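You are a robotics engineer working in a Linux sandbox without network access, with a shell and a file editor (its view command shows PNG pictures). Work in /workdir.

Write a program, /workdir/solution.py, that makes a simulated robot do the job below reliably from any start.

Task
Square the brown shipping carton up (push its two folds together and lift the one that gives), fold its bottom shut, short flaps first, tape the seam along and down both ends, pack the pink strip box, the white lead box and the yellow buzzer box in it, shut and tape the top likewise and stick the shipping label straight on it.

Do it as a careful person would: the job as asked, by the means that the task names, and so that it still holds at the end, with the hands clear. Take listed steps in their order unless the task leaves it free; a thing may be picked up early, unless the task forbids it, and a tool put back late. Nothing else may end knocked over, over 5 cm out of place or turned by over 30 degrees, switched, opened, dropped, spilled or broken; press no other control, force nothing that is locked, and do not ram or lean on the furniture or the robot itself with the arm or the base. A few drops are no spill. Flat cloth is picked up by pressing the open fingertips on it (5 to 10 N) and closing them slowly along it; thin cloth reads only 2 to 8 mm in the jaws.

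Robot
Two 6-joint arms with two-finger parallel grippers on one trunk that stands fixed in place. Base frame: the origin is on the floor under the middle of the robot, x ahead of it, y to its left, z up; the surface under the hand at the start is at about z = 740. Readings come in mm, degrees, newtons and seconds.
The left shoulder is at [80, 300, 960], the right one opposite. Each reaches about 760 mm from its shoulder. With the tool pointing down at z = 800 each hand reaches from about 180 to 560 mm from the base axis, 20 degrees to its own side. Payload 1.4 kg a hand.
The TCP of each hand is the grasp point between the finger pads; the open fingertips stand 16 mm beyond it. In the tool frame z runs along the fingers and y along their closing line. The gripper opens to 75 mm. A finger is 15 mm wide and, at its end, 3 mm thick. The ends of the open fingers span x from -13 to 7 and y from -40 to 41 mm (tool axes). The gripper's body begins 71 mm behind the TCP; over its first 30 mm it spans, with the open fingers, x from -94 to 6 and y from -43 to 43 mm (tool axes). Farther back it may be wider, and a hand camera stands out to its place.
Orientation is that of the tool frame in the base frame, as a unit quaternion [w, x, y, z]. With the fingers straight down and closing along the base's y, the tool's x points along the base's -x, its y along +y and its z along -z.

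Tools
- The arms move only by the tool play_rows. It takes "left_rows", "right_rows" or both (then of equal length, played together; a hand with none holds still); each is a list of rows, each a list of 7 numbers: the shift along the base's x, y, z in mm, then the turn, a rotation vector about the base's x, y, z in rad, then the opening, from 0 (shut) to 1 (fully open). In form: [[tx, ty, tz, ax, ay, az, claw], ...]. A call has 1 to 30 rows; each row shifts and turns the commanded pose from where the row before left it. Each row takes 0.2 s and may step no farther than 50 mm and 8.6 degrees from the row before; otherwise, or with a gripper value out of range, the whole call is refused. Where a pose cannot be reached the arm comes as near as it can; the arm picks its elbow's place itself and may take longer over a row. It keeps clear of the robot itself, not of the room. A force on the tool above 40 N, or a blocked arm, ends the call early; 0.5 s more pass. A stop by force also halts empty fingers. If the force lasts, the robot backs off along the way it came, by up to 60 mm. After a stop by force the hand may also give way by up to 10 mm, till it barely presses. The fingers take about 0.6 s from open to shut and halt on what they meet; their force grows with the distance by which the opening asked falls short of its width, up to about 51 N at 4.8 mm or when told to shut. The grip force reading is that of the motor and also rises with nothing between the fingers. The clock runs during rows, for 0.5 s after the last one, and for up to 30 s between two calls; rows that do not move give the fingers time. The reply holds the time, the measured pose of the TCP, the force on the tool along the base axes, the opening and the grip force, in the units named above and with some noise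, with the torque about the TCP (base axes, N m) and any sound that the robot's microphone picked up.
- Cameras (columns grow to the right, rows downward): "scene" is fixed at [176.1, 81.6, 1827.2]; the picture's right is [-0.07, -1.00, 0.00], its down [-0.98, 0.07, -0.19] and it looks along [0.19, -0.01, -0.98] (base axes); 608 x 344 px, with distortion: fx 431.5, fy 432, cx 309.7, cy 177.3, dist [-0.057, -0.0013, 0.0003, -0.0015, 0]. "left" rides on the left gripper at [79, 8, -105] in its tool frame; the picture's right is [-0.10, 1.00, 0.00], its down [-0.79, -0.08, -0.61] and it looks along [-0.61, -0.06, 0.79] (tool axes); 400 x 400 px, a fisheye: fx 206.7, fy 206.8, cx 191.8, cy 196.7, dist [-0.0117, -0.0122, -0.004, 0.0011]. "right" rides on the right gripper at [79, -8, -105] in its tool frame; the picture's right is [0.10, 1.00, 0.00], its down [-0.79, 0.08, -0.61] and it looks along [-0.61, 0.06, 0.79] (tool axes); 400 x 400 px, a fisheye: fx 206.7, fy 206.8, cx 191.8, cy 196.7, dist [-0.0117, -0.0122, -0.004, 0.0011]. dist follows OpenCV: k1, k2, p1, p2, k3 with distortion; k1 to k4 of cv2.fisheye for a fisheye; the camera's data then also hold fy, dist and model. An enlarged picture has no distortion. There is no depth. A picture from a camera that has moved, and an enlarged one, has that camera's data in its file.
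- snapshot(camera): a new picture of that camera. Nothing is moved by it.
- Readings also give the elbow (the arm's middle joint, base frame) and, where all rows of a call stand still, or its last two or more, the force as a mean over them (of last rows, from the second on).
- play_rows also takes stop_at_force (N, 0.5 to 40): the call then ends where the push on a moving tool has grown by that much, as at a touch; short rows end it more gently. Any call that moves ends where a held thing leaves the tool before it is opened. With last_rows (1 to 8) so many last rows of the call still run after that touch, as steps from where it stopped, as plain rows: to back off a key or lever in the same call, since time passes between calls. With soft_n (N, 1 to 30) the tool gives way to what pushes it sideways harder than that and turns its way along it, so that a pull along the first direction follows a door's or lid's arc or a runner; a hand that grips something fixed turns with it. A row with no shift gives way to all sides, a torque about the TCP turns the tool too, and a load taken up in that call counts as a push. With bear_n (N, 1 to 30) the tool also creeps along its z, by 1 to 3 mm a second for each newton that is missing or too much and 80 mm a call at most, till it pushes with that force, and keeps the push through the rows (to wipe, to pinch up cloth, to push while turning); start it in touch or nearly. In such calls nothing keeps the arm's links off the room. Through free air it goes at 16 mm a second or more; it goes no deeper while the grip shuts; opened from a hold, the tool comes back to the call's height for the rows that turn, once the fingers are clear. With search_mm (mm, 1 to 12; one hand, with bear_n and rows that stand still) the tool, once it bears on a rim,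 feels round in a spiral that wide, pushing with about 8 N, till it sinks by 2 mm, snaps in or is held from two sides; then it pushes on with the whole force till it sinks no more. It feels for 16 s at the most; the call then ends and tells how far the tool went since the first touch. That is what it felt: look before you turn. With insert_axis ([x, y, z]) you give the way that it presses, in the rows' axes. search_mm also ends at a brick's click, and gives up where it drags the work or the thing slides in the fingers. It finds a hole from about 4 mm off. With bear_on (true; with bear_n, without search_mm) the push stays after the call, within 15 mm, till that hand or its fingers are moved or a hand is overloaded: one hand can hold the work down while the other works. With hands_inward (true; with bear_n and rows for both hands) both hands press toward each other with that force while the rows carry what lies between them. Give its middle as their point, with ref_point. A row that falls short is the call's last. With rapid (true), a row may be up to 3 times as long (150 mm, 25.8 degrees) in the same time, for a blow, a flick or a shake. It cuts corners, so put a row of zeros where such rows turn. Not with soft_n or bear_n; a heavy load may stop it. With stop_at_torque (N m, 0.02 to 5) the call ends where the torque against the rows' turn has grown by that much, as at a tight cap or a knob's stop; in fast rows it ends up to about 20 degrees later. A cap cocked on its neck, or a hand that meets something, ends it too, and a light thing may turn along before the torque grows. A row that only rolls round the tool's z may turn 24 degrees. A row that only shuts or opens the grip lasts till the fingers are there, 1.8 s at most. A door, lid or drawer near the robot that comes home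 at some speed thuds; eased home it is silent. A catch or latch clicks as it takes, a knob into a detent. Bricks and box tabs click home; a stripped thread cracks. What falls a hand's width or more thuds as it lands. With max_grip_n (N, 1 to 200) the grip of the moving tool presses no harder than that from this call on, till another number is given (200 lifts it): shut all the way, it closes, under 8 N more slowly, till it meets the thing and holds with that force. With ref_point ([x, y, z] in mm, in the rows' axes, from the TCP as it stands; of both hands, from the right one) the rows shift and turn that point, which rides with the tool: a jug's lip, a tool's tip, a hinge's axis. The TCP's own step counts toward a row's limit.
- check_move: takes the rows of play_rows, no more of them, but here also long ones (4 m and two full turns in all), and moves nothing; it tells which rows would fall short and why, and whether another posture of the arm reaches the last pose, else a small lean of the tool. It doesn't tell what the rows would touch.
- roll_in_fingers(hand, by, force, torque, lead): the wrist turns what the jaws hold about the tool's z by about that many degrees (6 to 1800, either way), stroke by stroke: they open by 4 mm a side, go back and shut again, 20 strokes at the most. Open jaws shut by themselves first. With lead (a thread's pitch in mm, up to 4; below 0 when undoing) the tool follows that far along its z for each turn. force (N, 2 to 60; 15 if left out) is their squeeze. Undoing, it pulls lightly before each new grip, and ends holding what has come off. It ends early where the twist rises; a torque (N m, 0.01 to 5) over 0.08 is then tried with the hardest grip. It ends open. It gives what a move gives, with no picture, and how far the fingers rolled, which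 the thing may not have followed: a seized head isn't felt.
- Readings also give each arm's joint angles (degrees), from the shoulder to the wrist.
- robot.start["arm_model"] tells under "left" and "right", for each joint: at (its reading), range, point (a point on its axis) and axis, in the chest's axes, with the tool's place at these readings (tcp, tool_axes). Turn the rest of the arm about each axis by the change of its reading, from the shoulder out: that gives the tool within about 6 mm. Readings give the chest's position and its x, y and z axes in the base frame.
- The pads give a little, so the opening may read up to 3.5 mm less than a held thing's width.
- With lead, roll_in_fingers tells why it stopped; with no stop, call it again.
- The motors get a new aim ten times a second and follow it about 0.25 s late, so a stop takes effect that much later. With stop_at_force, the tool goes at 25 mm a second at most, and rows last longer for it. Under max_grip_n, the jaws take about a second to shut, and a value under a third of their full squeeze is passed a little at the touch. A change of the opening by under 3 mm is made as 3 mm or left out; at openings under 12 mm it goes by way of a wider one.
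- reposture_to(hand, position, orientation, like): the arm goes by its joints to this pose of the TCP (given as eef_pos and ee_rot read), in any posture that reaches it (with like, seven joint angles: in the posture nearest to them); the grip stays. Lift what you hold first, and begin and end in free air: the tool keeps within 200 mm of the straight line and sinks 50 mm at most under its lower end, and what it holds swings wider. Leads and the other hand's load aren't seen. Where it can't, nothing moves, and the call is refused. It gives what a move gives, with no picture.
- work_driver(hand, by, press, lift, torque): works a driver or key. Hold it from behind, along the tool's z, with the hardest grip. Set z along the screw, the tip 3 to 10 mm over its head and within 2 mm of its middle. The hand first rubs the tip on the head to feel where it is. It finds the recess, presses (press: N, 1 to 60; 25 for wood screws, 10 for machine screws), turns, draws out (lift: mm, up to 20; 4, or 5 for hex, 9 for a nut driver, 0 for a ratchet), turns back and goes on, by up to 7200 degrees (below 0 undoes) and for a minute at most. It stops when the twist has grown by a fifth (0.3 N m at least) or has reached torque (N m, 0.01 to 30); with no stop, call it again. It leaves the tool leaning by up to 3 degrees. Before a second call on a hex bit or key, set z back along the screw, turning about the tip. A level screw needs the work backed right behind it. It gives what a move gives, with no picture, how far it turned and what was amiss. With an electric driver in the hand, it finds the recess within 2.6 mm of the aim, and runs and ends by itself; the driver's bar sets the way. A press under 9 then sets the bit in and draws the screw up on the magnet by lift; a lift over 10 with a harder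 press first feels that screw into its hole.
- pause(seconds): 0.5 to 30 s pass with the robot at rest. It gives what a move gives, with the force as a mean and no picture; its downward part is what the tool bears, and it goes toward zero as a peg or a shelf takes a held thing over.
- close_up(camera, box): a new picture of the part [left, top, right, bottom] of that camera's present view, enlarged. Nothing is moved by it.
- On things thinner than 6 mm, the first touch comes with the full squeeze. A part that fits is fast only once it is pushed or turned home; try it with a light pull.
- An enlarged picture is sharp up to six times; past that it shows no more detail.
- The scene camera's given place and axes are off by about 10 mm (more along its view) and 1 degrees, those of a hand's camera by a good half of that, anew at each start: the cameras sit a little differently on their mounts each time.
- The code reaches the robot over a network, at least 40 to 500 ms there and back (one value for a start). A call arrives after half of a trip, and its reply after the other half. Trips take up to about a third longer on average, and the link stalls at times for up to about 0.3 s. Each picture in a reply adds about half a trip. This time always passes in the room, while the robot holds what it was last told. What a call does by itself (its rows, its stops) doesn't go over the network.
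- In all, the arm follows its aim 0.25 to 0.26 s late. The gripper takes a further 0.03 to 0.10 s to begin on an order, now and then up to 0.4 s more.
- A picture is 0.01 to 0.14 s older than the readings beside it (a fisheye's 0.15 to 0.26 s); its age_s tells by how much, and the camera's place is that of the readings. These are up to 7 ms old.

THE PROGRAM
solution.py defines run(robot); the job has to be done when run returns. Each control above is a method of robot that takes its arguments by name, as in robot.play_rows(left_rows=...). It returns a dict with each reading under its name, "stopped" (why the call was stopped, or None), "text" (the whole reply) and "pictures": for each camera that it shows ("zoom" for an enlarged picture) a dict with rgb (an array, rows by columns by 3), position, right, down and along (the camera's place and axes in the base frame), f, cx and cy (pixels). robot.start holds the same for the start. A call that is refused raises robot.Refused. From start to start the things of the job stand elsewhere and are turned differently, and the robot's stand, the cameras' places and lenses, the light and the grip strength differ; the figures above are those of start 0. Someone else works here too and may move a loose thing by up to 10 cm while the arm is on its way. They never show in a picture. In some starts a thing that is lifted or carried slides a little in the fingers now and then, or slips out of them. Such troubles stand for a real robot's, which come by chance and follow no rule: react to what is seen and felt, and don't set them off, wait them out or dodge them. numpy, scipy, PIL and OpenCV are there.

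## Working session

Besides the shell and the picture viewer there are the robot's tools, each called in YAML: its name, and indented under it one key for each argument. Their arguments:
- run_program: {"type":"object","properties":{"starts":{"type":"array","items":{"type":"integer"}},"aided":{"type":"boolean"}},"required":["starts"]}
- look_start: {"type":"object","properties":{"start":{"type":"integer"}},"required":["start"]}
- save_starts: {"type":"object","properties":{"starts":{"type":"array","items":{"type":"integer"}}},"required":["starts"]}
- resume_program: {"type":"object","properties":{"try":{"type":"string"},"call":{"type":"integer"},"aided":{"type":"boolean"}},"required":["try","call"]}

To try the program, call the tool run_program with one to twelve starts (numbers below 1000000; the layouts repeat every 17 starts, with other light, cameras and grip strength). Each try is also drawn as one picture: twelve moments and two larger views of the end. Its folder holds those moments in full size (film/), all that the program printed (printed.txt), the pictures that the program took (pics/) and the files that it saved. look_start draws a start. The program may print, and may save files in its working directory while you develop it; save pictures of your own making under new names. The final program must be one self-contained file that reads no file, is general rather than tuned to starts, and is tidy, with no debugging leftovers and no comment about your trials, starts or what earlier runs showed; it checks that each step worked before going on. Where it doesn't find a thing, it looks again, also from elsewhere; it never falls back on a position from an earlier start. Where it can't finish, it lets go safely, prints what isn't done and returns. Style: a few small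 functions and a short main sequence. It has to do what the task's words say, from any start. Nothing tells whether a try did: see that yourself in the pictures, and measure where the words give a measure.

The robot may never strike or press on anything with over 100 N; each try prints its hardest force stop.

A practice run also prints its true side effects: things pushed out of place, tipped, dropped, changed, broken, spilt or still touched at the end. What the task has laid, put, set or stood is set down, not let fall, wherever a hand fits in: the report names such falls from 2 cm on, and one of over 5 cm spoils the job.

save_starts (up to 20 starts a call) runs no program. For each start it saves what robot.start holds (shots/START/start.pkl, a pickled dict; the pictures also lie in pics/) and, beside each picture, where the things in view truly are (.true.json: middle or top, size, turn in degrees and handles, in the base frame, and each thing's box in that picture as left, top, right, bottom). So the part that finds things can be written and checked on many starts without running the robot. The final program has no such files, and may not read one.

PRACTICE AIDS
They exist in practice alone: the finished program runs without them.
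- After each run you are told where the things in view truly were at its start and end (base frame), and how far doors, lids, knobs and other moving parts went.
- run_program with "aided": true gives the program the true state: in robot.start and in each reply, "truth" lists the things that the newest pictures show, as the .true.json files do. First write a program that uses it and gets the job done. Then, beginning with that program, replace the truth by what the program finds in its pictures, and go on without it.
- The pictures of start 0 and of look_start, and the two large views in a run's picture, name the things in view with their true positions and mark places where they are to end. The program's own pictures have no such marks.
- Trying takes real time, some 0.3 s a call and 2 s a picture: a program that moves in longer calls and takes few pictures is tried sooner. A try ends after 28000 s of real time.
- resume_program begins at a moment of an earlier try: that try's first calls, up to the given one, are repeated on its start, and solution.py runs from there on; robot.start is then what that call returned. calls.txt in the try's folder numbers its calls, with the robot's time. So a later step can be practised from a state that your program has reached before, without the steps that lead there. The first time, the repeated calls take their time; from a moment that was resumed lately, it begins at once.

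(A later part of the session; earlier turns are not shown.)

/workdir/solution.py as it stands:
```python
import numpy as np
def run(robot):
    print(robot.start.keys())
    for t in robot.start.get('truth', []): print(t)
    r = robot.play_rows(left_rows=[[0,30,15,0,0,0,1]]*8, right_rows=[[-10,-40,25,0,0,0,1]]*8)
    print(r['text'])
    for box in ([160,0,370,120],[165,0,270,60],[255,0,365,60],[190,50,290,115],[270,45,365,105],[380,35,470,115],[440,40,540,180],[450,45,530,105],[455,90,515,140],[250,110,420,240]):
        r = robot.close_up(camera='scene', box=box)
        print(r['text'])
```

```bash
cd /workdir; ls -R runs/003_start0; cat runs/003_start0/calls.txt; head -c 3000 runs/003_start0/printed.txt; python3 -c "
import cv2,glob
for f in sorted(glob.glob('runs/003_start0/pics/*.png')): print(f, cv2.imread(f).shape)"
```

```text
runs/003_start0:
calls.txt
film
film.png
pics
printed.txt
solution.py

runs/003_start0/film:
00_0s.png
01_0s.png
02_0s.png
03_0s.png
04_0s.png
05_0s.png
06_3s.png
07_3s.png
08_3s.png
09_3s.png
10_3s.png
11_3s.png

runs/003_start0/pics:
000_left.json
000_left.png
000_right.json
000_right.png
000_scene.json
000_scene.png
002_zoom.json
002_zoom.png
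003_zoom.json
003_zoom.png
004_zoom.json
004_zoom.png
005_zoom.json
005_zoom.png
006_zoom.json
006_zoom.png
007_zoom.json
007_zoom.png
008_zoom.json
008_zoom.png
009_zoom.json
009_zoom.png
010_zoom.json
010_zoom.png
011_zoom.json
011_zoom.png
1 1.2 s play_rows
2 1.3 s close_up
3 1.4 s close_up
4 1.6 s close_up
5 1.7 s close_up
6 1.9 s close_up
7 2.0 s close_up
8 2.1 s close_up
9 2.3 s close_up
10 2.4 s close_up
11 2.6 s close_up
dict_keys(['stopped', 'text', 'time', 'left_eef_pos', 'left_ee_rot', 'left_wrist_force', 'left_torque', 'left_grip_width', 'left_grasp_force', 'left_joint angles', 'left_elbow', 'right_eef_pos', 'right_ee_rot', 'right_wrist_force', 'right_torque', 'right_grip_width', 'right_grasp_force', 'right_joint angles', 'right_elbow', 'chest position', 'chest axes', 'truth', 'pictures', 'arm_model'])
{'name': 'pink strip box', 'centre': [420.0, 270.0, 758.0], 'size': [115.0, 52.0, 36.0], 'yaw': 171.0, 'tilt': 0, 'foot_top_z': [740.0, 776.0]}
{'name': 'brown shipping carton inside', 'top': [348.0, 84.0, 818.0], 'size': [208.0, 138.0], 'yaw': -87.0}
{'name': 'white lead box', 'centre': [317.0, 406.0, 759.0], 'size': [105.0, 55.0, 38.0], 'yaw': -175.0, 'tilt': 0, 'foot_top_z': [740.0, 778.0]}
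{'name': 'yellow buzzer box', 'centre': [477.0, 471.0, 757.0], 'size': [80.0, 54.0, 34.0], 'yaw': 65.0, 'tilt': 0, 'foot_top_z': [740.0, 774.0]}
{'name': 'shipping label', 'centre': [613.0, -229.0, 815.0], 'size': [76.0, 114.0, 0.0], 'yaw': -101.0, 'tilt': 0, 'foot_top_z': [814.0, 816.0]}
{'name': 'brown shipping carton back bottom flap', 'centre': [311.0, -68.0, 751.0], 'handles': [[284.0, -106.0, 751.0]], 'moves': 'turns', 'axis': [0.05, -1.0, 0.0], 'pivot': [350.0, -66.0, 751.0], 'now': 0.0, 'shut_open': [90.0, 0.0]}
{'name': 'brown shipping carton front bottom flap', 'centre': [303.0, 81.0, 742.0], 'handles': [[272.0, 115.0, 742.0]], 'moves': 'turns', 'axis': [-0.05, 1.0, 0.0], 'pivot': [342.0, 83.0, 742.0], 'now': 0.0, 'shut_open': [90.0, 0.0]}
{'name': 'brown shipping carton left bottom flap', 'centre': [306.0, 117.0, 748.0], 'handles': [[277.0, 91.0, 749.0]], 'moves': 'turns', 'axis': [0.05, -1.0, 0.03], 'pivot': [344.0, 119.0, 748.0], 'now': 0.0, 'shut_open': [90.0, 0.0]}
{'name': 'brown shipping carton back wall', 'centre': [400.0, -64.0, 751.0], 'moves': 'turns', 'axis': [-1.0, -0.05, 0.0], 'pivot': [406.0, -174.0, 749.0], 'now': 178.0, 'shut_open': [90.0, 0.0]}
{'name': 'brown shipping carton left wall', 'centre': [390.0, 121.0, 748.0], 'moves': 'turns', 'axis': [-1.0, -0.05, 0.0], 'pivot': [394.0, 46.0, 749.0], 'now': 2.0, 'shut_open': [90.0, 0.0]}
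{'name': 'brown shipping carton back top flap', 'centre': [489.0, -59.0, 751.0], 'handles': [[519.0, -57.0, 751.0]], 'moves': 'turns', 'axis': [-0.05, 1.0, 0.0], 'pivot': [451.0, -61.0, 751.0], 'now': 0.0, 'shut_open': [90.0, 0.0]}
{'name': 'brown shipping carton front top flap', 'centre': [481.0, 91.0, 742.0], 'handles': [[511.0, 92.0, 742.0]], 'moves': 'turns', 'axis': [0.05, -1.0, 0.0], 'pivot': [443.0, 89.0, 742.0], 'now': 0.0, 'shut_open': [90.0, 0.0]}
{'name': 'brown shipping carton left top flap', 'centre': [475.0, 126.0, 748.0], 'handles': [[505.0, 127.0, 748.0]], 'moves': 'turns', 'axis': [-0.05, 1.0, -0.03], 'pivot': [437.0, 124.0, 748.0], 'now': 0.0, 'shut_open': [90.0, 0.0]}
time: 1.2
left_eef_pos: [302.2, 365.3, 1033.5]
left_ee_rot: [0.006, -0.002, 1.0, 0.007]
left_wrist_force: [-3.7, -1.1, -2.8]
left_truns/003_start0/pics/000_left.png (400, 400, 3)
runs/003_start0/pics/000_right.png (400, 400, 3)
runs/003_start0/pics/000_scene.png (344, 608, 3)
runs/003_start0/pics/002_zoom.png (346, 608, 3)
runs/003_start0/pics/003_zoom.png (346, 608, 3)
runs/003_start0/pics/004_zoom.png (346, 608, 3)
runs/003_start0/pics/005_zoom.png (346, 608, 3)
runs/003_start0/pics/006_zoom.png (346, 608, 3)
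runs/003_start0/pics/007_zoom.png (346, 608, 3)
runs/003_start0/pics/008_zoom.png (346, 608, 3)
runs/003_start0/pics/009_zoom.png (346, 608, 3)
runs/003_start0/pics/010_zoom.png (346, 608, 3)
runs/003_start0/pics/011_zoom.png (346, 608, 3)
```

View /workdir/runs/003_start0/film.png

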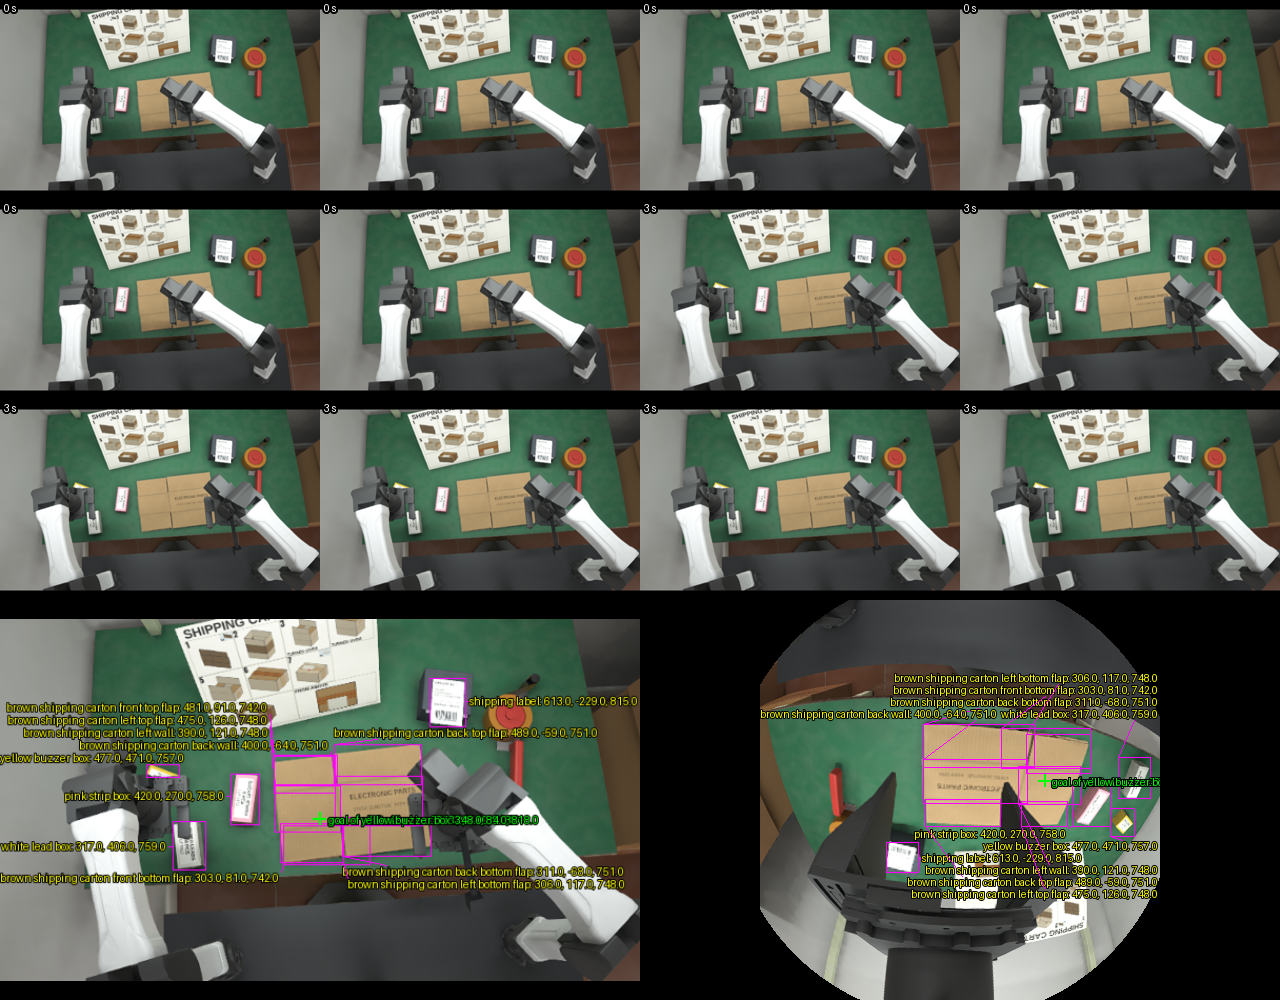

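```bash
cd /workdir; cat > mont.py <<'EOF'
import sys, cv2, numpy as np
def mont(files, out, cols=3, w=None, label=True):
    ims=[cv2.imread(f) for f in files]
    if w: ims=[cv2.resize(i,(w,int(i.shape[0]*w/i.shape[1])),interpolation=cv2.INTER_AREA if w<i.shape[1] else cv2.INTER_CUBIC) for i in ims]
    H=max(i.shape[0] for i in ims); W=max(i.shape[1] for i in ims)
    rows=(len(ims)+cols-1)//cols
    o=np.zeros((rows*H,cols*W,3),np.uint8)
    for k,i in enumerate(ims):
        if label: cv2.putText(i,files[k].split('/')[-1][:-4],(3,14),0,0.45,(0,255,255),1)
        o[k//cols*H:k//cols*H+i.shape[0],k%cols*W:k%cols*W+i.shape[1]]=i
    cv2.imwrite(out,o)
if __name__=='__main__':
    mont(sys.argv[4:],sys.argv[1],int(sys.argv[2]),int(sys.argv[3]) or None)
EOF
python3 mont.py pics/m.png 3 0 runs/003_start0/pics/0{02,03,04,05,06,07,08,09,10,11}_zoom.png
```

```text
(no output)
```

View /workdir/pics/m.png

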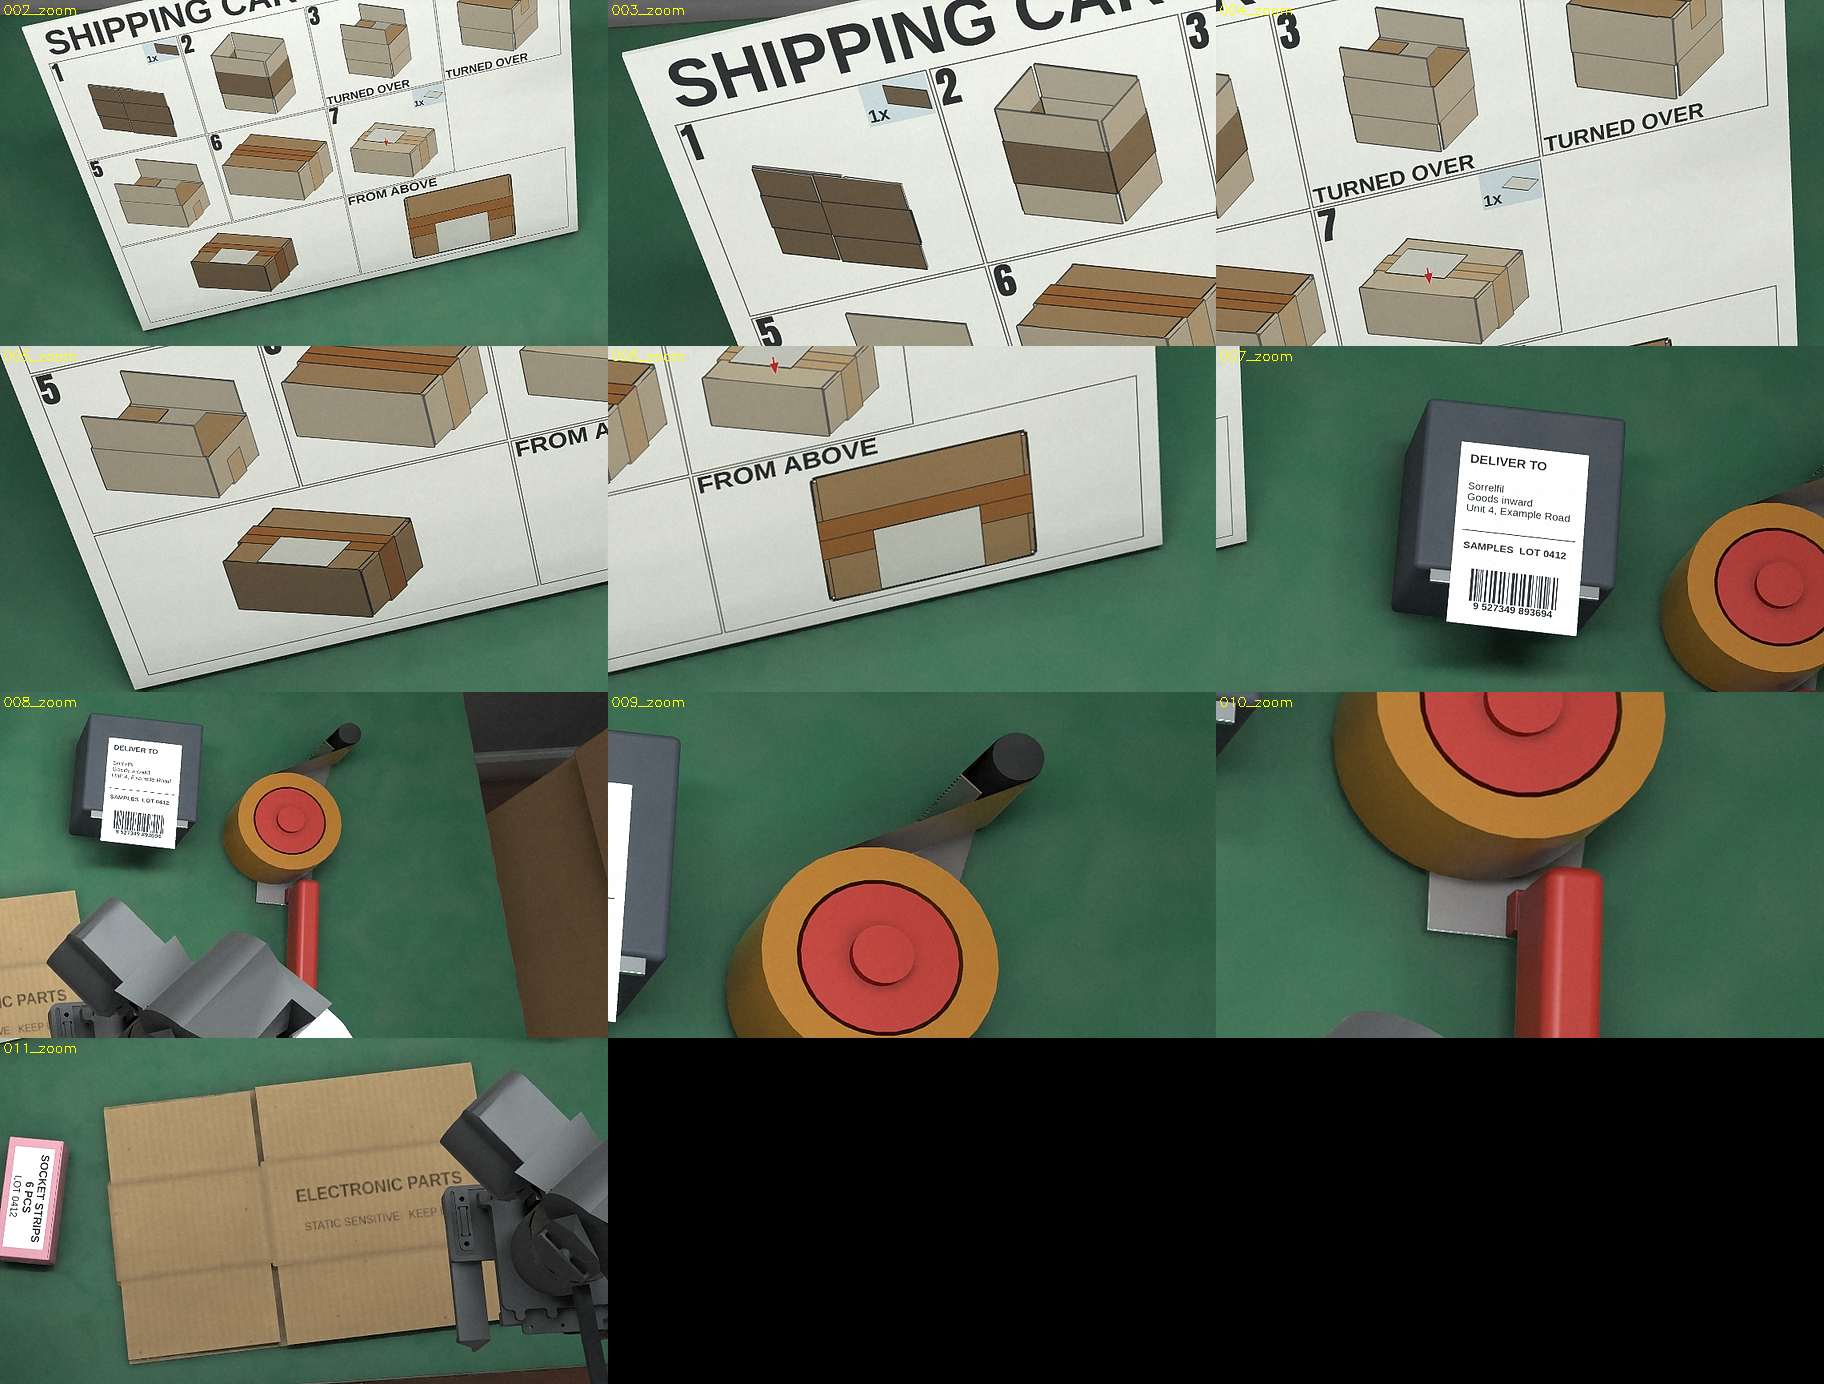

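```bash
cd /workdir; pip list 2>/dev/null | head -40; mkdir -p src; python3 - <<'EOF'
import pickle, numpy as np, json
np.set_printoptions(precision=2,suppress=True)
for s in [0,1,4,7]:
    d=pickle.load(open(f'shots/{s}/start.pkl','rb'))
    for h in ['left','right']:
        m=d['arm_model'][h]; P=np.array(m['point']); A=np.array(m['axis']); t=np.array(m['tcp']); R=np.array(m['tool_axes'])
        # intersection of yaw & roll axis
        M=np.stack([A[5],-A[6]],1); k=np.linalg.lstsq(M,P[6]-P[5],rcond=None)[0]; X=P[5]+k[0]*A[5]
        print(s,h,m['at'],np.linalg.norm(P[3]-P[1]).round(2),np.linalg.norm(P[4]-P[3]).round(2),np.linalg.norm(X-P[4]).round(2),R@(X-t), d['chest position'], A[5], A[6])
for s in [8,16,6,15]:
    for t in json.load(open(f'shots/{s}/pics/000_scene.true.json'))['things']:
        if 'wall' in t['name']: print(s,t)
for s in range(17):
    c=pickle.load(open(f'shots/{s}/start.pkl','rb'))['pictures']['scene']; print(s,c['position'],c['along'],c['f'],c['rgb'].shape)
EOF
```

```text
0 left [-1.19, 3.64, 0.0, 94.78, 81.62, 90.53, -1.78] 264.03 252.25 74.07 [ -44.     -0.04 -166.28] [-0.2, -0.1, 960.1] [ 1.    0.02 -0.  ] [ 0.   -0.01  1.  ]
0 right [49.8, 27.67, 0.0, 75.87, 76.4, 89.25, 48.95] 263.97 252.27 74.04 [ -44.03   -0.02 -166.28] [-0.2, -0.1, 960.1] [-0.65 -0.76 -0.  ] [-0.01  0.01 -1.  ]
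1 left [16.21, 13.55, 0.0, 88.83, 77.59, 90.27, 15.84] 264.05 252.2 73.92 [ -44.03    0.05 -166.31] [-0.0, -0.1, 959.9] [ 0.96 -0.28  0.  ] [-0. -0.  1.]
1 right [43.89, 16.38, 0.0, 79.18, 84.53, 90.05, 42.93] 264.0 252.31 74.04 [ -44.02   -0.02 -166.28] [-0.0, -0.1, 959.9] [-0.72 -0.69  0.  ] [-0. -0. -1.]
4 left [-36.09, 5.15, 0.0, 93.15, 81.68, 90.3, -35.45] 263.96 252.29 74.02 [ -43.98    0.06 -166.21] [0.1, -0.0, 960.1] [0.81 0.59 0.  ] [ 0. -0.  1.]
4 right [31.79, 16.53, 0.0, 91.43, 72.01, 90.06, 31.08] 263.99 252.21 73.93 [ -43.93    0.   -166.32] [0.1, -0.0, 960.1] [-0.85 -0.53 -0.  ] [ 0. -0. -1.]
7 left [14.01, 10.77, 0.0, 98.91, 70.49, 89.67, 13.68] 264.05 252.2 73.99 [ -43.96    0.03 -166.3 ] [0.1, 0.2, 959.9] [ 0.97 -0.24 -0.  ] [0. 0. 1.]
7 right [-24.32, 5.91, 0.0, 98.19, 76.67, 90.32, -23.81] 264.01 252.29 73.97 [ -43.99   -0.07 -166.29] [0.1, 0.2, 959.9] [-0.91  0.41  0.01] [-0.01  0.   -1.  ]
8 {'name': 'brown shipping carton right wall', 'centre': [395.0, -259.0, 744.0], 'moves': 'turns', 'axis': [-0.86, 0.51, 0.0], 'pivot': [434.0, -194.0, 743.0], 'now': 2.0, 'shut_open': [90.0, 0.0], 'box': [284, 249, 311, 250]}
8 {'name': 'brown shipping carton left wall', 'centre': [507.0, -69.0, 748.0], 'moves': 'turns', 'axis': [-0.86, 0.51, 0.0], 'pivot': [469.0, -134.0, 749.0], 'now': 2.0, 'shut_open': [90.0, 0.0], 'box': [282, 146, 313, 180]}
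8 {'name': 'brown shipping carton back wall', 'centre': [413.0, -228.0, 751.0], 'moves': 'turns', 'axis': [-0.86, 0.51, 0.0], 'pivot': [358.0, -323.0, 749.0], 'now': 178.0, 'shut_open': [90.0, 0.0], 'box': [278, 212, 316, 250]}
16 {'name': 'brown shipping carton back wall', 'centre': [255.0, -240.0, 751.0], 'moves': 'turns', 'axis': [-0.05, 1.0, 0.0], 'pivot': [145.0, -245.0, 749.0], 'now': 178.0, 'shut_open': [90.0, 0.0], 'box': [279, 221, 351, 265]}
16 {'name': 'brown shipping carton left wall', 'centre': [440.0, -231.0, 748.0], 'moves': 'turns', 'axis': [-0.05, 1.0, 0.0], 'pivot': [365.0, -235.0, 749.0], 'now': 2.0, 'shut_open': [90.0, 0.0], 'box': [335, 209, 396, 244]}
6 {'name': 'brown shipping carton back wall', 'centre': [467.0, -136.0, 751.0], 'moves': 'turns', 'axis': [-0.98, 0.21, 0.0], 'pivot': [444.0, -243.0, 749.0], 'now': 178.0, 'shut_open': [90.0, 0.0], 'box': [300, 138, 349, 191]}
6 {'name': 'brown shipping carton left wall', 'centre': [505.0, 45.0, 748.0], 'moves': 'turns', 'axis': [-0.98, 0.21, 0.0], 'pivot': [490.0, -28.0, 749.0], 'now': 2.0, 'shut_open': [90.0, 0.0], 'box': [271, 173, 317, 216]}
15 {'name': 'brown shipping carton back wall', 'centre': [271.0, -120.0, 751.0], 'moves': 'turns', 'axis': [-0.85, 0.52, 0.0], 'pivot': [213.0, -214.0, 749.0], 'now': 178.0, 'shut_open': [90.0, 0.0], 'box': [319, 104, 396, 162]}
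15 {'name': 'brown shipping carton left wall', 'centre': [367.0, 38.0, 748.0], 'moves': 'turns', 'axis': [-0.85, 0.52, 0.0], 'pivot': [328.0, -26.0, 749.0], 'now': 2.0, 'shut_open': [90.0, 0.0], 'box': [278, 137, 336, 184]}
0 [ 176.1   81.6 1827.2] [ 0.19 -0.01 -0.98] 431.5 (344, 608, 3)
1 [ 127.7  332.6 2103.1] [ 0.22 -0.18 -0.96] 402.4 (344, 608, 3)
2 [ 347.2   45.9 1782.9] [ 0.16 -0.03 -0.99] 343.0 (344, 608, 3)
3 [ 296.7   75.1 1819.6] [ 0.19 -0.01 -0.98] 386.0 (344, 608, 3)
4 [  56.4  175.9 2134.4] [ 0.29 -0.14 -0.95] 451.2 (344, 608, 3)
5 [  58.3  -82.9 2135.5] [ 0.25  0.01 -0.97] 451.2 (344, 608, 3)
6 [ 283.3  224.3 1770.1] [ 0.17 -0.23 -0.96] 282.9 (344, 608, 3)
7 [ 183.9 -251.3 1767. ] [ 0.14  0.26 -0.96] 393.6 (344, 608, 3)
8 [  86.6 -838.6 1841.1] [ 0.32  0.52 -0.79] 451.2 (344, 608, 3)
9 [   6.6 -853.1 1135.5] [ 0.43  0.85 -0.29] 451.2 (344, 608, 3)
10 [ 207.2  206.4 1826.9] [ 0.29 -0.11 -0.95] 437.4 (344, 608, 3)
11 [  68.1  -49.8 2104.6] [ 0.23  0.01 -0.97] 451.2 (344, 608, 3)
12 [ 246.8  270.4 1742.4] [ 0.21 -0.28 -0.93] 391.1 (344, 608, 3)
13 [ 103.9  293.4 1822.6] [ 0.14 -0.27 -0.95] 361.8 (344, 608, 3)
14 [ 215.5  119.1 1798.3] [ 0.18 -0.22 -0.96] 380.5 (344, 608, 3)
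15 [ 167.5  324.8 1723.8] [ 0.14 -0.26 -0.95] 334.6 (344, 608, 3)
16 [  -51.9 -1034.7  1676.3] [ 0.28  0.72 -0.63] 451.2 (344, 608, 3)
```

```bash
cd /workdir; cat > src/kin.py <<'EOF'
import numpy as np
import cv2
from scipy.optimize import least_squares
from scipy.spatial.transform import Rotation

X, Y, Z = np.eye(3)
SIDE = {'left': 1, 'right': -1}
DOWN = np.diag([-1.0, 1.0, -1.0])
JOINT_LOW = np.array([-140, -88, 16, -88, -88, -118.0])
JOINT_HIGH = np.array([140, 118, 175, 88, 88, 118.0])
WRIST_IN_TOOL = np.array([-44.0, 0.0, -166.3])
UPPER_ARM, FOREARM, FOREARM_BEND, WRIST_LINK = 264.0, 252.25, np.radians(13.77), 74.0


def vec(*values):
    return np.array(values, float)


def unit(v):
    return np.asarray(v, float) / np.linalg.norm(v)


def turn(axis, degrees):
    """Rotation matrix about an axis."""
    return cv2.Rodrigues(unit(axis) * np.radians(degrees))[0]


def rotvec(R):
    return Rotation.from_matrix(R).as_rotvec()


def pose(p=(0, 0, 0), R=np.eye(3)):
    T = np.eye(4)
    T[:3, :3], T[:3, 3] = R, p
    return T


def inv(T):
    return pose(-T[:3, :3].T @ T[:3, 3], T[:3, :3].T)


def apply(T, points):
    return np.asarray(points, float) @ T[:3, :3].T + T[:3, 3]


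def shifted(T, by):
    return pose(T[:3, 3] + by, T[:3, :3])


def about(point, axis, degrees):
    """Motion that turns about a line through a point."""
    R = turn(axis, degrees)
    return pose(point - R @ point, R)


def axes(z, x=None, y=None):
    """Tool orientation from the finger direction z and roughly one more axis."""
    z = unit(z)
    y = unit(np.cross(z, x)) if y is None else unit(y - z * np.dot(y, z))
    return np.column_stack([np.cross(y, z), y, z])


def blend(A, B, s):
    R = cv2.Rodrigues(s * rotvec(B[:3, :3] @ A[:3, :3].T))[0] @ A[:3, :3]
    return pose(A[:3, 3] + s * (B[:3, 3] - A[:3, 3]), R)


def gap(A, B):
    """Distance in mm and angle in degrees between two poses."""
    return np.linalg.norm(A[:3, 3] - B[:3, 3]), np.degrees(np.linalg.norm(rotvec(B[:3, :3] @ A[:3, :3].T)))


def arm_base(hand):
    return vec(60, 300 * SIDE[hand], 960)


def chain(hand, q):
    """Tool pose, joint points and joint axes for the joint angles q (degrees)."""
    slew = turn(Z, q[0])
    out, across = slew @ X, slew @ Y
    lean = np.radians([q[1], q[1] + q[2], q[1] + q[2] + q[3]]) - [0, FOREARM_BEND, 0]
    points = [arm_base(hand), arm_base(hand) + 20 * out]
    for length, a in zip((UPPER_ARM, FOREARM, WRIST_LINK), lean):
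        points.append(points[-1] + length * (np.sin(a) * out + np.cos(a) * Z))
    pitched = slew @ turn(Y, q[1] + q[2] + q[3] - 180)
    R = pitched @ turn(X, q[4]) @ DOWN @ turn(Z, q[5])
    T = pose(points[-1] - R @ WRIST_IN_TOOL, R)
    return T, np.array(points + points[-1:]), np.array([Z, across, across, across, pitched @ X, R[:, 2]])


def joints_for(hand, T):
    """Joint angles (degrees) of a tool pose, and how many degrees they keep from their ends."""
    R = T[:3, :3]
    wrist = apply(T, WRIST_IN_TOOL) - arm_base(hand)
    slew = np.arctan2(wrist[1], wrist[0])
    out, across = vec(np.cos(slew), np.sin(slew), 0), vec(-np.sin(slew), np.cos(slew), 0)
    swing = np.arcsin(np.clip(R[:, 2] @ across, -1, 1))
    pitch = np.arctan2(R[:, 2] @ out, R[2, 2]) % (2 * np.pi)
    r, z = wrist @ out - 20 - WRIST_LINK * np.sin(pitch), wrist[2] - WRIST_LINK * np.cos(pitch)
    c = (r * r + z * z - UPPER_ARM ** 2 - FOREARM ** 2) / (2 * UPPER_ARM * FOREARM)
    bend = np.arccos(np.clip(c, -1, 1))
    shoulder = np.arctan2(r, z) - np.arctan2(FOREARM * np.sin(bend), UPPER_ARM + FOREARM * np.cos(bend))
    elbow = bend + FOREARM_BEND
    hinge = -np.cos(pitch) * out + np.sin(pitch) * Z
    roll = np.arctan2(hinge @ R[:, 1], -hinge @ R[:, 0])
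    q = np.degrees([slew, shoulder, elbow, pitch - shoulder - elbow, swing, roll])
    return q, min((q - JOINT_LOW).min(), (JOINT_HIGH - q).min()) - 100 * max(0.0, c - 1)


def read_pose(reply, hand):
    w, x, y, z = reply[hand + '_ee_rot']
    return pose(reply[hand + '_eef_pos'], Rotation.from_quat([x, y, z, w]).as_matrix())


def read_joints(reply, hand):
    a, s = reply[hand + '_joint angles'], SIDE[hand]
    return vec(-s * a[0], a[1], a[3], a[4], s * (a[5] - 90), -s * a[6])
EOF
python3 - <<'EOF'
import sys,pickle; sys.path.insert(0,'src')
from kin import *
np.set_printoptions(precision=2,suppress=True)
for s in [0,1,4,7]:
    d=pickle.load(open(f'shots/{s}/start.pkl','rb'))
    for h in SIDE:
        q=read_joints(d,h); T=read_pose(d,h)
        print(q, joints_for(h,T), gap(chain(h,q)[0],T))
rng=np.random.default_rng(0)
for i in range(5):
    q=rng.uniform([-60,0,40,-60,-80,-110],[60,60,140,80,80,110]); print(q-joints_for('left',chain('left',q)[0])[0])
EOF
```

```text
[ 1.2  3.6 94.8 81.6  0.5  1.8] (array([ 1.2 ,  3.71, 94.73, 81.67,  0.46,  1.77]), np.float64(6.331757515065917)) (np.float64(0.18681358128349201), np.float64(0.11293244130178788))
[49.8 27.7 75.9 76.4  0.7 48.9] (array([49.85, 27.63, 75.93, 76.39,  0.65, 49.04]), np.float64(11.607751509604412)) (np.float64(0.36302252277525343), np.float64(0.12196519117330291))
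[-16.2  13.5  88.8  77.6   0.3 -15.8] (array([-16.24,  13.56,  88.79,  77.63,   0.36, -15.9 ]), np.float64(10.366141187859498)) (np.float64(0.2775297909994878), np.float64(0.11890718823380818))
[43.9 16.4 79.2 84.5 -0.  42.9] (array([43.89, 16.33, 79.24, 84.5 , -0.08, 42.97]), np.float64(3.4973674275263704)) (np.float64(0.36227833989635894), np.float64(0.1196692556968834))
[36.1  5.2 93.1 81.7  0.3 35.5] (array([36.  ,  5.14, 93.18, 81.67,  0.41, 35.43]), np.float64(6.329408720120028)) (np.float64(0.2808889612909384), np.float64(0.11706625882174562))
[31.8 16.5 91.4 72.  -0.1 31.1] (array([31.76, 16.44, 91.54, 71.92, -0.06, 31.07]), np.float64(16.07701799159551)) (np.float64(0.4048680027431174), np.float64(0.042132324497056874))
[-14.   10.8  98.9  70.5  -0.3 -13.7] (array([-13.97,  10.76,  98.89,  70.49,  -0.39, -13.63]), np.float64(17.508328930064323)) (np.float64(0.2544889212037708), np.float64(0.11572351738349664))
[-24.3   5.9  98.2  76.7  -0.3 -23.8] (array([-24.35,   5.86,  98.22,  76.65,  -0.33, -23.89]), np.float64(11.346647415959723)) (np.float64(0.3785686661281272), np.float64(0.0827301618850621))
[ 0.  0. -0.  0. -0. -0.]
[ 0.  0. -0.  0.  0.  0.]
[-0. -0.  0. -0.  0.  0.]
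[ 0.  0. -0.  0.  0.  0.]
[ 0.  0. -0.  0.  0. -0.]
```

```bash
cd /workdir; cat > build.py <<'EOF'
import sys,re
out=''
for f in sys.argv[1:]:
    t=open(f).read()
    t=re.sub(r'^from (kin|rig|cam|dev|see|job|geo) import \*\n','',t,flags=re.M)
    out+=t+'\n\n'
open('/workdir/solution.py','w').write(out)
compile(out,'solution.py','exec')
EOF
cat > src/exp1.py <<'EOF'
import pickle, os, time
np.set_printoptions(precision=1,suppress=True,linewidth=200)
def rows_between(A,B,n,claw):
    return [list((B[:3,3]-A[:3,3])/n)+list(rotvec(B[:3,:3]@A[:3,:3].T)/n)+[claw]]*n
def run(robot):
    print(os.getcwd(), os.path.exists('/workdir/src/kin.py'))
    r=robot.start
    cmd={h:read_pose(r,h) for h in SIDE}
    def go(T,n=None,still=0,claw=1):
        n=n or max(int(max(gap(cmd[h],T[h])[0]/30,gap(cmd[h],T[h])[1]/6))+1 for h in T)
        t0=time.time()
        r=robot.play_rows(**{h+'_rows':rows_between(cmd[h],T[h],n,claw)+[[0]*6+[claw]]*still for h in T})
        for h in T:
            cmd[h]=T[h]
            m=read_pose(r,h)
            print(h,r['time'],'cmd',T[h][:3,3],'err',m[:3,3]-T[h][:3,3],np.degrees(rotvec(m[:3,:3]@T[h][:3,:3].T)),'dq',joints_for(h,m)[0]-joints_for(h,T[h])[0],'F',r[h+'_wrist_force'],r['stopped'],list(r['pictures']),'%.1f'%(time.time()-t0))
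        return r
    A=pose((400,150,900),DOWN)
    go({'left':A})
    go({'left':A},1)
    go({'left':A},5)
    for k in range(5):
        go({'left':shifted(cmd['left'],(2,0,0))})
    for k in range(5):
        go({'left':shifted(cmd['left'],(0,0,-2))})
    for k in range(5):
        go({'left':shifted(cmd['left'],(0,-2,0))})
    for k in range(3):
        go({'left':shifted(cmd['left'],(0,0,60))})
        go({'left':shifted(cmd['left'],(0,0,-60))})
    for k in range(3):
        go({'left':shifted(cmd['left'],(100,0,0))})
        go({'left':shifted(cmd['left'],(-100,0,0))})
    for k in range(2):
        go({'left':shifted(cmd['left'],(0,100,0))})
        r=go({'left':shifted(cmd['left'],(0,-100,0))})
    print(r['text'])
    print(robot.snapshot(camera='left')['text'])
    print([a for a in dir(robot) if not a.startswith('_')])
EOF
python3 build.py src/kin.py src/exp1.py
```

```text
(no output)
```

run_program:
  starts: [0]

```text
start 0: the program ran to its end; ended at 38 s after 35 calls; force stops 0; side effects: none; picture: runs/004_start0/film.png
truly, at the start (base frame, mm): pink strip box middle [420.0, 270.0, 758.0], turned 171.0 degrees; brown shipping carton inside top [348.0, 84.0, 818.0], turned -87.0 degrees; white lead box middle [317.0, 406.0, 759.0], turned -175.0 degrees; yellow buzzer box middle [477.0, 471.0, 757.0], turned 65.0 degrees; shipping label middle [613.0, -229.0, 815.0], turned -101.0 degrees; brown shipping carton back bottom flap middle [311.0, -68.0, 751.0], turned to 0.0 degrees (shut 90.0, open 0.0); brown shipping carton front bottom flap middle [303.0, 81.0, 742.0], turned to 0.0 degrees (shut 90.0, open 0.0); brown shipping carton left bottom flap middle [306.0, 117.0, 748.0], turned to 0.0 degrees (shut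 90.0, open 0.0); brown shipping carton back wall middle [400.0, -64.0, 751.0], turned to 178.0 degrees (shut 90.0, open 0.0); brown shipping carton left wall middle [390.0, 121.0, 748.0], turned to 2.0 degrees (shut 90.0, open 0.0); brown shipping carton back top flap middle [489.0, -59.0, 751.0], turned to 0.0 degrees (shut 90.0, open 0.0); brown shipping carton front top flap middle [481.0, 91.0, 742.0], turned to 0.0 degrees (shut 90.0, open 0.0); brown shipping carton left top flap middle [475.0, 126.0, 748.0], turned to 0.0 degrees (shut 90.0, open 0.0)
truly, at the end (base frame, mm): pink strip box middle [420.0, 270.0, 758.0], turned 171.0 degrees; brown shipping carton inside top [348.0, 84.0, 818.0], turned -87.0 degrees; white lead box middle [317.0, 406.0, 759.0], turned -175.0 degrees; yellow buzzer box middle [477.0, 471.0, 757.0], turned 65.0 degrees; shipping label middle [613.0, -229.0, 815.0], turned -101.0 degrees; brown shipping carton left wall middle [390.0, 121.0, 748.0], turned to 2.0 degrees (shut 90.0, open 0.0); brown shipping carton left top flap middle [475.0, 126.0, 748.0], turned to 0.0 degrees (shut 90.0, open 0.0); brown shipping carton left bottom flap middle [306.0, 117.0, 748.0], turned to 0.0 degrees (shut 90.0, open 0.0); brown shipping carton front top flap middle [481.0, 91.0, 742.0], turned to 0.0 degrees (shut 90.0, open 0.0); brown shipping carton front bottom flap middle [303.0, 81.0, 742.0], turned to 0.0 degrees (shut 90.0, open 0.0); brown shipping carton back bottom flap middle [311.0, -68.0, 751.0], turned to 0.0 degrees (shut 90.0, open 0.0); brown shipping carton back wall middle [400.0, -64.0, 751.0], turned to 178.0 degrees (shut 90.0, open 0.0); brown shipping carton back top flap middle [489.0, -59.0, 751.0], turned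 to 0.0 degrees (shut 90.0, open 0.0); leaflet middle [710.0, 144.0, 873.0], turned -80.0 degrees
truly, parts that move: brown shipping carton back bottom flap turns from 90 (shut) to 0 (open) degrees: 0 at the start, 0 to 0 on the way, 0 at the end; brown shipping carton front bottom flap turns from 90 (shut) to 0 (open) degrees: 0 at the start, 0 to 0 on the way, 0 at the end; brown shipping carton left bottom flap turns from 90 (shut) to 0 (open) degrees: 0 at the start, 0 to 0 on the way, 0 at the end; brown shipping carton back wall turns from 90 (shut) to 0 (open) degrees: 178 at the start, 178 to 178 on the way, 178 at the end; brown shipping carton left wall turns from 90 (shut) to 0 (open) degrees: 2 at the start, 2 to 2 on the way, 2 at the end; brown shipping carton back top flap turns from 90 (shut) to 0 (open) degrees: 0 at the start, 0 to 0 on the way, 0 at the end; brown shipping carton front top flap turns from 90 (shut) to 0 (open) degrees: 0 at the start, 0 to 0 on the way, 0 at the end; brown shipping carton left top flap turns from 90 (shut) to 0 (open) degrees: 0 at the start, 0 to 0 on the way, 0 at the end
[ 0.2 -0.7 -0.8  1.8  0.3  0.4] F [0.2, 1.0, 2.2] None [] 0.4
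left 22.7 cmd [410. 140. 950.] err [ 1.7  1.8 -9.2] [ 0.3  0.2 -0.2] dq [ 0.2  0.5  1.3 -1.5  0.2  0.4] F [0.7, 0.7, -1.8] None [] 0.4
left 23.9 cmd [410. 140. 890.] err [-0.9  2.8  6.8] [ 0.2 -0.1 -0.2] dq [ 0.2 -0.7 -0.4  1.1  0.3  0.4] F [-1.0, 1.0, 1.9] None [] 0.8
left 25.3 cmd [510. 140. 890.] err [-12.6  -2.8   0.6] [-0.1 -1.3  0.3] dq [-0.8 -7.4 13.7 -7.5  0.3 -1.1] F [-2.8, 0.6, -1.6] None [] 0.6
left 26.8 cmd [410. 140. 890.] err [-19.4   5.7  -6.4] [ 0.8  1.4 -0.6] dq [-0.4 -2.7  6.2 -1.9  0.2  0.1] F [4.0, -1.3, 0.4] None [] 0.6
left 28.3 cmd [510. 140. 890.] err [-13.4  -1.2  -0.4] [-0.2 -1.5  0.5] dq [-0.6 -9.4 17.8 -9.8  0.3 -1.1] F [-3.8, 1.5, 0.0] None [] 0.6
left 29.7 cmd [410. 140. 890.] err [-17.9   6.   -8.7] [ 0.9  1.6 -0.5] dq [-0.3 -2.1  5.7 -1.8  0.2  0.1] F [4.1, -0.5, -0.8] None [] 0.8
left 31.1 cmd [510. 140. 890.] err [-10.3  -5.3   3.8] [-0.7 -2.9  0.6] dq [ -1.  -10.1  17.9 -10.7   0.3  -1.5] F [-5.9, 1.3, -1.0] None [] 0.6
left 32.5 cmd [410. 140. 890.] err [-20.1   6.   -6.2] [ 1.   1.7 -0.5] dq [-0.5 -2.5  5.9 -1.4  0.3 -0. ] F [3.0, -1.0, -0.8] None [] 0.6
left 33.9 cmd [410. 240. 890.] err [-15.9   0.5  -5.5] [0.6 1.1 1.3] dq [-0.3 -2.   4.5 -1.3  0.4 -1.6] F [4.7, 0.2, 0.0] None [] 0.5
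left 35.3 cmd [410. 140. 890.] err [-12.    0.5   4.7] [-0.3 -1.3 -1.1] dq [-0.7 -4.1  5.2 -2.4  0.2  0.4] F [-4.8, 1.2, -1.2] None [] 0.7
left 36.7 cmd [410. 240. 890.] err [-18.    0.8  -4.2] [0.6 1.1 1.3] dq [-0.3 -2.5  5.  -1.3  0.4 -1.6] F [4.5, -0.5, -0.2] None [] 0.6
left 38.1 cmd [410. 140. 890.] err [-16.2   6.    1.9] [-0.2 -1.1 -1. ] dq [-0.3 -5.2  7.6 -3.6  0.2  0.8] F [-4.8, 2.9, -1.4] None [] 0.6
time: 38.1
left_eef_pos: [393.8, 146.0, 891.9]
left_ee_rot: [0.01, 0.009, 1.0, -0.002]
left_wrist_force: [-4.8, 2.9, -1.4]
left_torque: [0.03, -0.07, -0.05]
left_grip_width: 75.0
left_grasp_force: 0.1
left_joint angles: [22.4, 31.3, 0.0, 84.5, 63.1, 90.2, 21.4]
left_elbow: [205.1, 239.9, 1185.0]
right_eef_pos: [269.1, 2.7, 954.9]
right_ee_rot: [-0.004, -0.008, 1.0, 0.005]
right_wrist_force: [-0.2, -0.1, 0.2]
right_torque: [-0.01, -0.01, -0.02]
right_grip_width: 75.0
right_grasp_force: 0.0
right_joint angles: [49.8, 27.7, 0.0, 75.9, 76.4, 89.2, 48.9]
right_elbow: [151.9, -191.1, 1194.1]
left joints allow a turn about the tool's z of: [50.0, -90.0]
chest position: [-0.2, -0.1, 960.1]
chest axes: [[1.0, 0.0, 0.0], [0.0, 1.0, 0.0], [0.0, 0.0, 1.0]]
taken
['Refused', 'start']
```

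```bash
cd /workdir; cat $(ls -d runs/* | tail -1)/printed.txt | head -40
```

```text
/workdir/runs/004_start0 True
left 2.2 cmd [400. 150. 900.] err [-6.4  5.7  2.9] [ 0.5  0.5 -1. ] dq [ 0.2 -1.3  1.5  0.4  0.3  1.2] F [-4.7, 2.3, -1.2] None [] 0.9
left 3.0 cmd [400. 150. 900.] err [-5.8  4.7  3.4] [ 0.5  0.3 -0.5] dq [ 0.1 -1.3  1.3  0.5  0.3  0.6] F [-4.3, 2.6, -0.3] None [] 0.3
left 4.6 cmd [400. 150. 900.] err [-5.6  4.6  3.5] [ 0.5  0.2 -0.5] dq [ 0.1 -1.3  1.3  0.4  0.3  0.6] F [-4.3, 2.5, -1.1] None [] 0.6
left 5.4 cmd [402. 150. 900.] err [-3.7  3.1  5.4] [ 0.2 -0.3 -0.5] dq [ 0.  -1.5  1.   0.2  0.3  0.5] F [-5.3, 2.2, -1.7] None [] 0.4
left 6.2 cmd [404. 150. 900.] err [-3.5  2.7  4.6] [ 0.2 -0.3 -0.5] dq [-0.  -1.4  1.1  0.1  0.3  0.5] F [-5.7, 2.6, -0.3] None [] 0.6
left 7.0 cmd [406. 150. 900.] err [-2.7  1.9  4. ] [ 0.1 -0.5 -0.3] dq [-0.  -1.3  1.  -0.1  0.3  0.3] F [-5.6, 1.7, -1.3] None [] 0.3
left 7.8 cmd [408. 150. 900.] err [-1.5  1.   4. ] [ 0.  -0.8 -0.3] dq [-0.1 -1.3  1.  -0.5  0.3  0.3] F [-5.6, 2.5, -2.0] None [] 0.3
left 8.6 cmd [410. 150. 900.] err [-0.3  0.   5.5] [-0.1 -1.1 -0.5] dq [-0.2 -1.4  0.7 -0.5  0.3  0.3] F [-5.3, 2.4, -1.5] None [] 0.3
left 9.4 cmd [410. 150. 898.] err [-0.5  0.2  7.2] [-0.1 -1.  -0.3] dq [-0.1 -1.4  0.4 -0.   0.3  0.2] F [-4.2, 1.0, 0.5] None [] 0.3
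left 10.2 cmd [410. 150. 896.] err [-0.7  0.3  8.5] [ 0.  -0.9 -0.3] dq [-0.2 -1.3  0.   0.4  0.3  0.2] F [-3.1, 0.4, 1.1] None [] 0.3
left 11.0 cmd [410. 150. 894.] err [-0.7  0.3 10.2] [ 0.  -0.9 -0.3] dq [-0.2 -1.4 -0.2  0.8  0.3  0.2] F [-2.1, 0.5, 1.8] None [] 0.3
left 11.8 cmd [410. 150. 892.] err [ 1.2 -0.4 10.4] [-0.1 -1.1 -0.3] dq [-0.1 -1.2 -0.6  0.7  0.3  0.2] F [-1.3, 0.8, 1.9] None [] 0.6
left 12.6 cmd [410. 150. 890.] err [ 0.8 -0.1 10.5] [-0.2 -1.1 -0.3] dq [-0.1 -1.4 -0.4  0.6  0.2  0.3] F [-0.4, 0.1, 1.5] None [] 0.4
left 13.4 cmd [410. 148. 890.] err [0.8 0.9 9.2] [-0.1 -1.1 -0.5] dq [-0.  -1.4 -0.1  0.4  0.3  0.5] F [-1.3, 0.2, 1.6] None [] 0.4
left 14.2 cmd [410. 146. 890.] err [0.5 2.5 9.1] [-0.1 -1.1 -0.5] dq [ 0.2 -1.6  0.2  0.2  0.3  0.6] F [-0.4, 0.8, 1.7] None [] 0.3
left 15.0 cmd [410. 144. 890.] err [0.1 4.2 7.2] [ 0.  -0.8 -0.3] dq [ 0.4 -1.4  0.4  0.2  0.3  0.7] F [-3.1, 1.0, 0.8] None [] 0.3
left 15.8 cmd [410. 142. 890.] err [-0.2  5.   6.9] [ 0.  -0.8 -0.1] dq [ 0.5 -1.5  0.7  0.   0.3  0.6] F [-2.0, 3.0, 0.8] None [] 0.3
left 16.6 cmd [410. 140. 890.] err [-1.1  5.2  5. ] [ 0.1 -0.5 -0.2] dq [ 0.5 -1.3  0.9  0.   0.3  0.7] F [-3.8, 1.9, -0.2] None [] 0.3
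left 17.8 cmd [410. 140. 950.] err [ 4.3  1.  -3.6] [-0.1 -0.9 -0.2] dq [ 0.2 -0.1  0.8 -1.6  0.2  0.5] F [-2.2, 2.4, -2.1] None [] 0.8
left 19.0 cmd [410. 140. 890.] err [ 0.1  2.1 10.1] [ 0.2 -0.2 -0.2] dq [ 0.1 -0.7 -1.3  1.8  0.3  0.4] F [1.2, 0.3, 0.7] None [] 0.6
left 20.3 cmd [410. 140. 950.] err [ 0.2  2.6 -8.2] [ 0.5  0.5 -0.1] dq [ 0.2  0.4  1.3 -1.1  0.3  0.3] F [-0.6, 0.2, -2.3] None [] 0.5
left 21.5 cmd [410. 140. 890.] err [-1.7  3.   8.9] [ 0.3  0.1 -0.2] dq [ 0.2 -0.7 -0.8  1.8  0.3  0.4] F [0.2, 1.0, 2.2] None [] 0.4
left 22.7 cmd [410. 140. 950.] err [ 1.7  1.8 -9.2] [ 0.3  0.2 -0.2] dq [ 0.2  0.5  1.3 -1.5  0.2  0.4] F [0.7, 0.7, -1.8] None [] 0.4
left 23.9 cmd [410. 140. 890.] err [-0.9  2.8  6.8] [ 0.2 -0.1 -0.2] dq [ 0.2 -0.7 -0.4  1.1  0.3  0.4] F [-1.0, 1.0, 1.9] None [] 0.8
left 25.3 cmd [510. 140. 890.] err [-12.6  -2.8   0.6] [-0.1 -1.3  0.3] dq [-0.8 -7.4 13.7 -7.5  0.3 -1.1] F [-2.8, 0.6, -1.6] None [] 0.6
left 26.8 cmd [410. 140. 890.] err [-19.4   5.7  -6.4] [ 0.8  1.4 -0.6] dq [-0.4 -2.7  6.2 -1.9  0.2  0.1] F [4.0, -1.3, 0.4] None [] 0.6
left 28.3 cmd [510. 140. 890.] err [-13.4  -1.2  -0.4] [-0.2 -1.5  0.5] dq [-0.6 -9.4 17.8 -9.8  0.3 -1.1] F [-3.8, 1.5, 0.0] None [] 0.6
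left 29.7 cmd [410. 140. 890.] err [-17.9   6.   -8.7] [ 0.9  1.6 -0.5] dq [-0.3 -2.1  5.7 -1.8  0.2  0.1] F [4.1, -0.5, -0.8] None [] 0.8
left 31.1 cmd [510. 140. 890.] err [-10.3  -5.3   3.8] [-0.7 -2.9  0.6] dq [ -1.  -10.1  17.9 -10.7   0.3  -1.5] F [-5.9, 1.3, -1.0] None [] 0.6
left 32.5 cmd [410. 140. 890.] err [-20.1   6.   -6.2] [ 1.   1.7 -0.5] dq [-0.5 -2.5  5.9 -1.4  0.3 -0. ] F [3.0, -1.0, -0.8] None [] 0.6
left 33.9 cmd [410. 240. 890.] err [-15.9   0.5  -5.5] [0.6 1.1 1.3] dq [-0.3 -2.   4.5 -1.3  0.4 -1.6] F [4.7, 0.2, 0.0] None [] 0.5
left 35.3 cmd [410. 140. 890.] err [-12.    0.5   4.7] [-0.3 -1.3 -1.1] dq [-0.7 -4.1  5.2 -2.4  0.2  0.4] F [-4.8, 1.2, -1.2] None [] 0.7
left 36.7 cmd [410. 240. 890.] err [-18.    0.8  -4.2] [0.6 1.1 1.3] dq [-0.3 -2.5  5.  -1.3  0.4 -1.6] F [4.5, -0.5, -0.2] None [] 0.6
left 38.1 cmd [410. 140. 890.] err [-16.2   6.    1.9] [-0.2 -1.1 -1. ] dq [-0.3 -5.2  7.6 -3.6  0.2  0.8] F [-4.8, 2.9, -1.4] None [] 0.6
time: 38.1
left_eef_pos: [393.8, 146.0, 891.9]
left_ee_rot: [0.01, 0.009, 1.0, -0.002]
left_wrist_force: [-4.8, 2.9, -1.4]
left_torque: [0.03, -0.07, -0.05]
```

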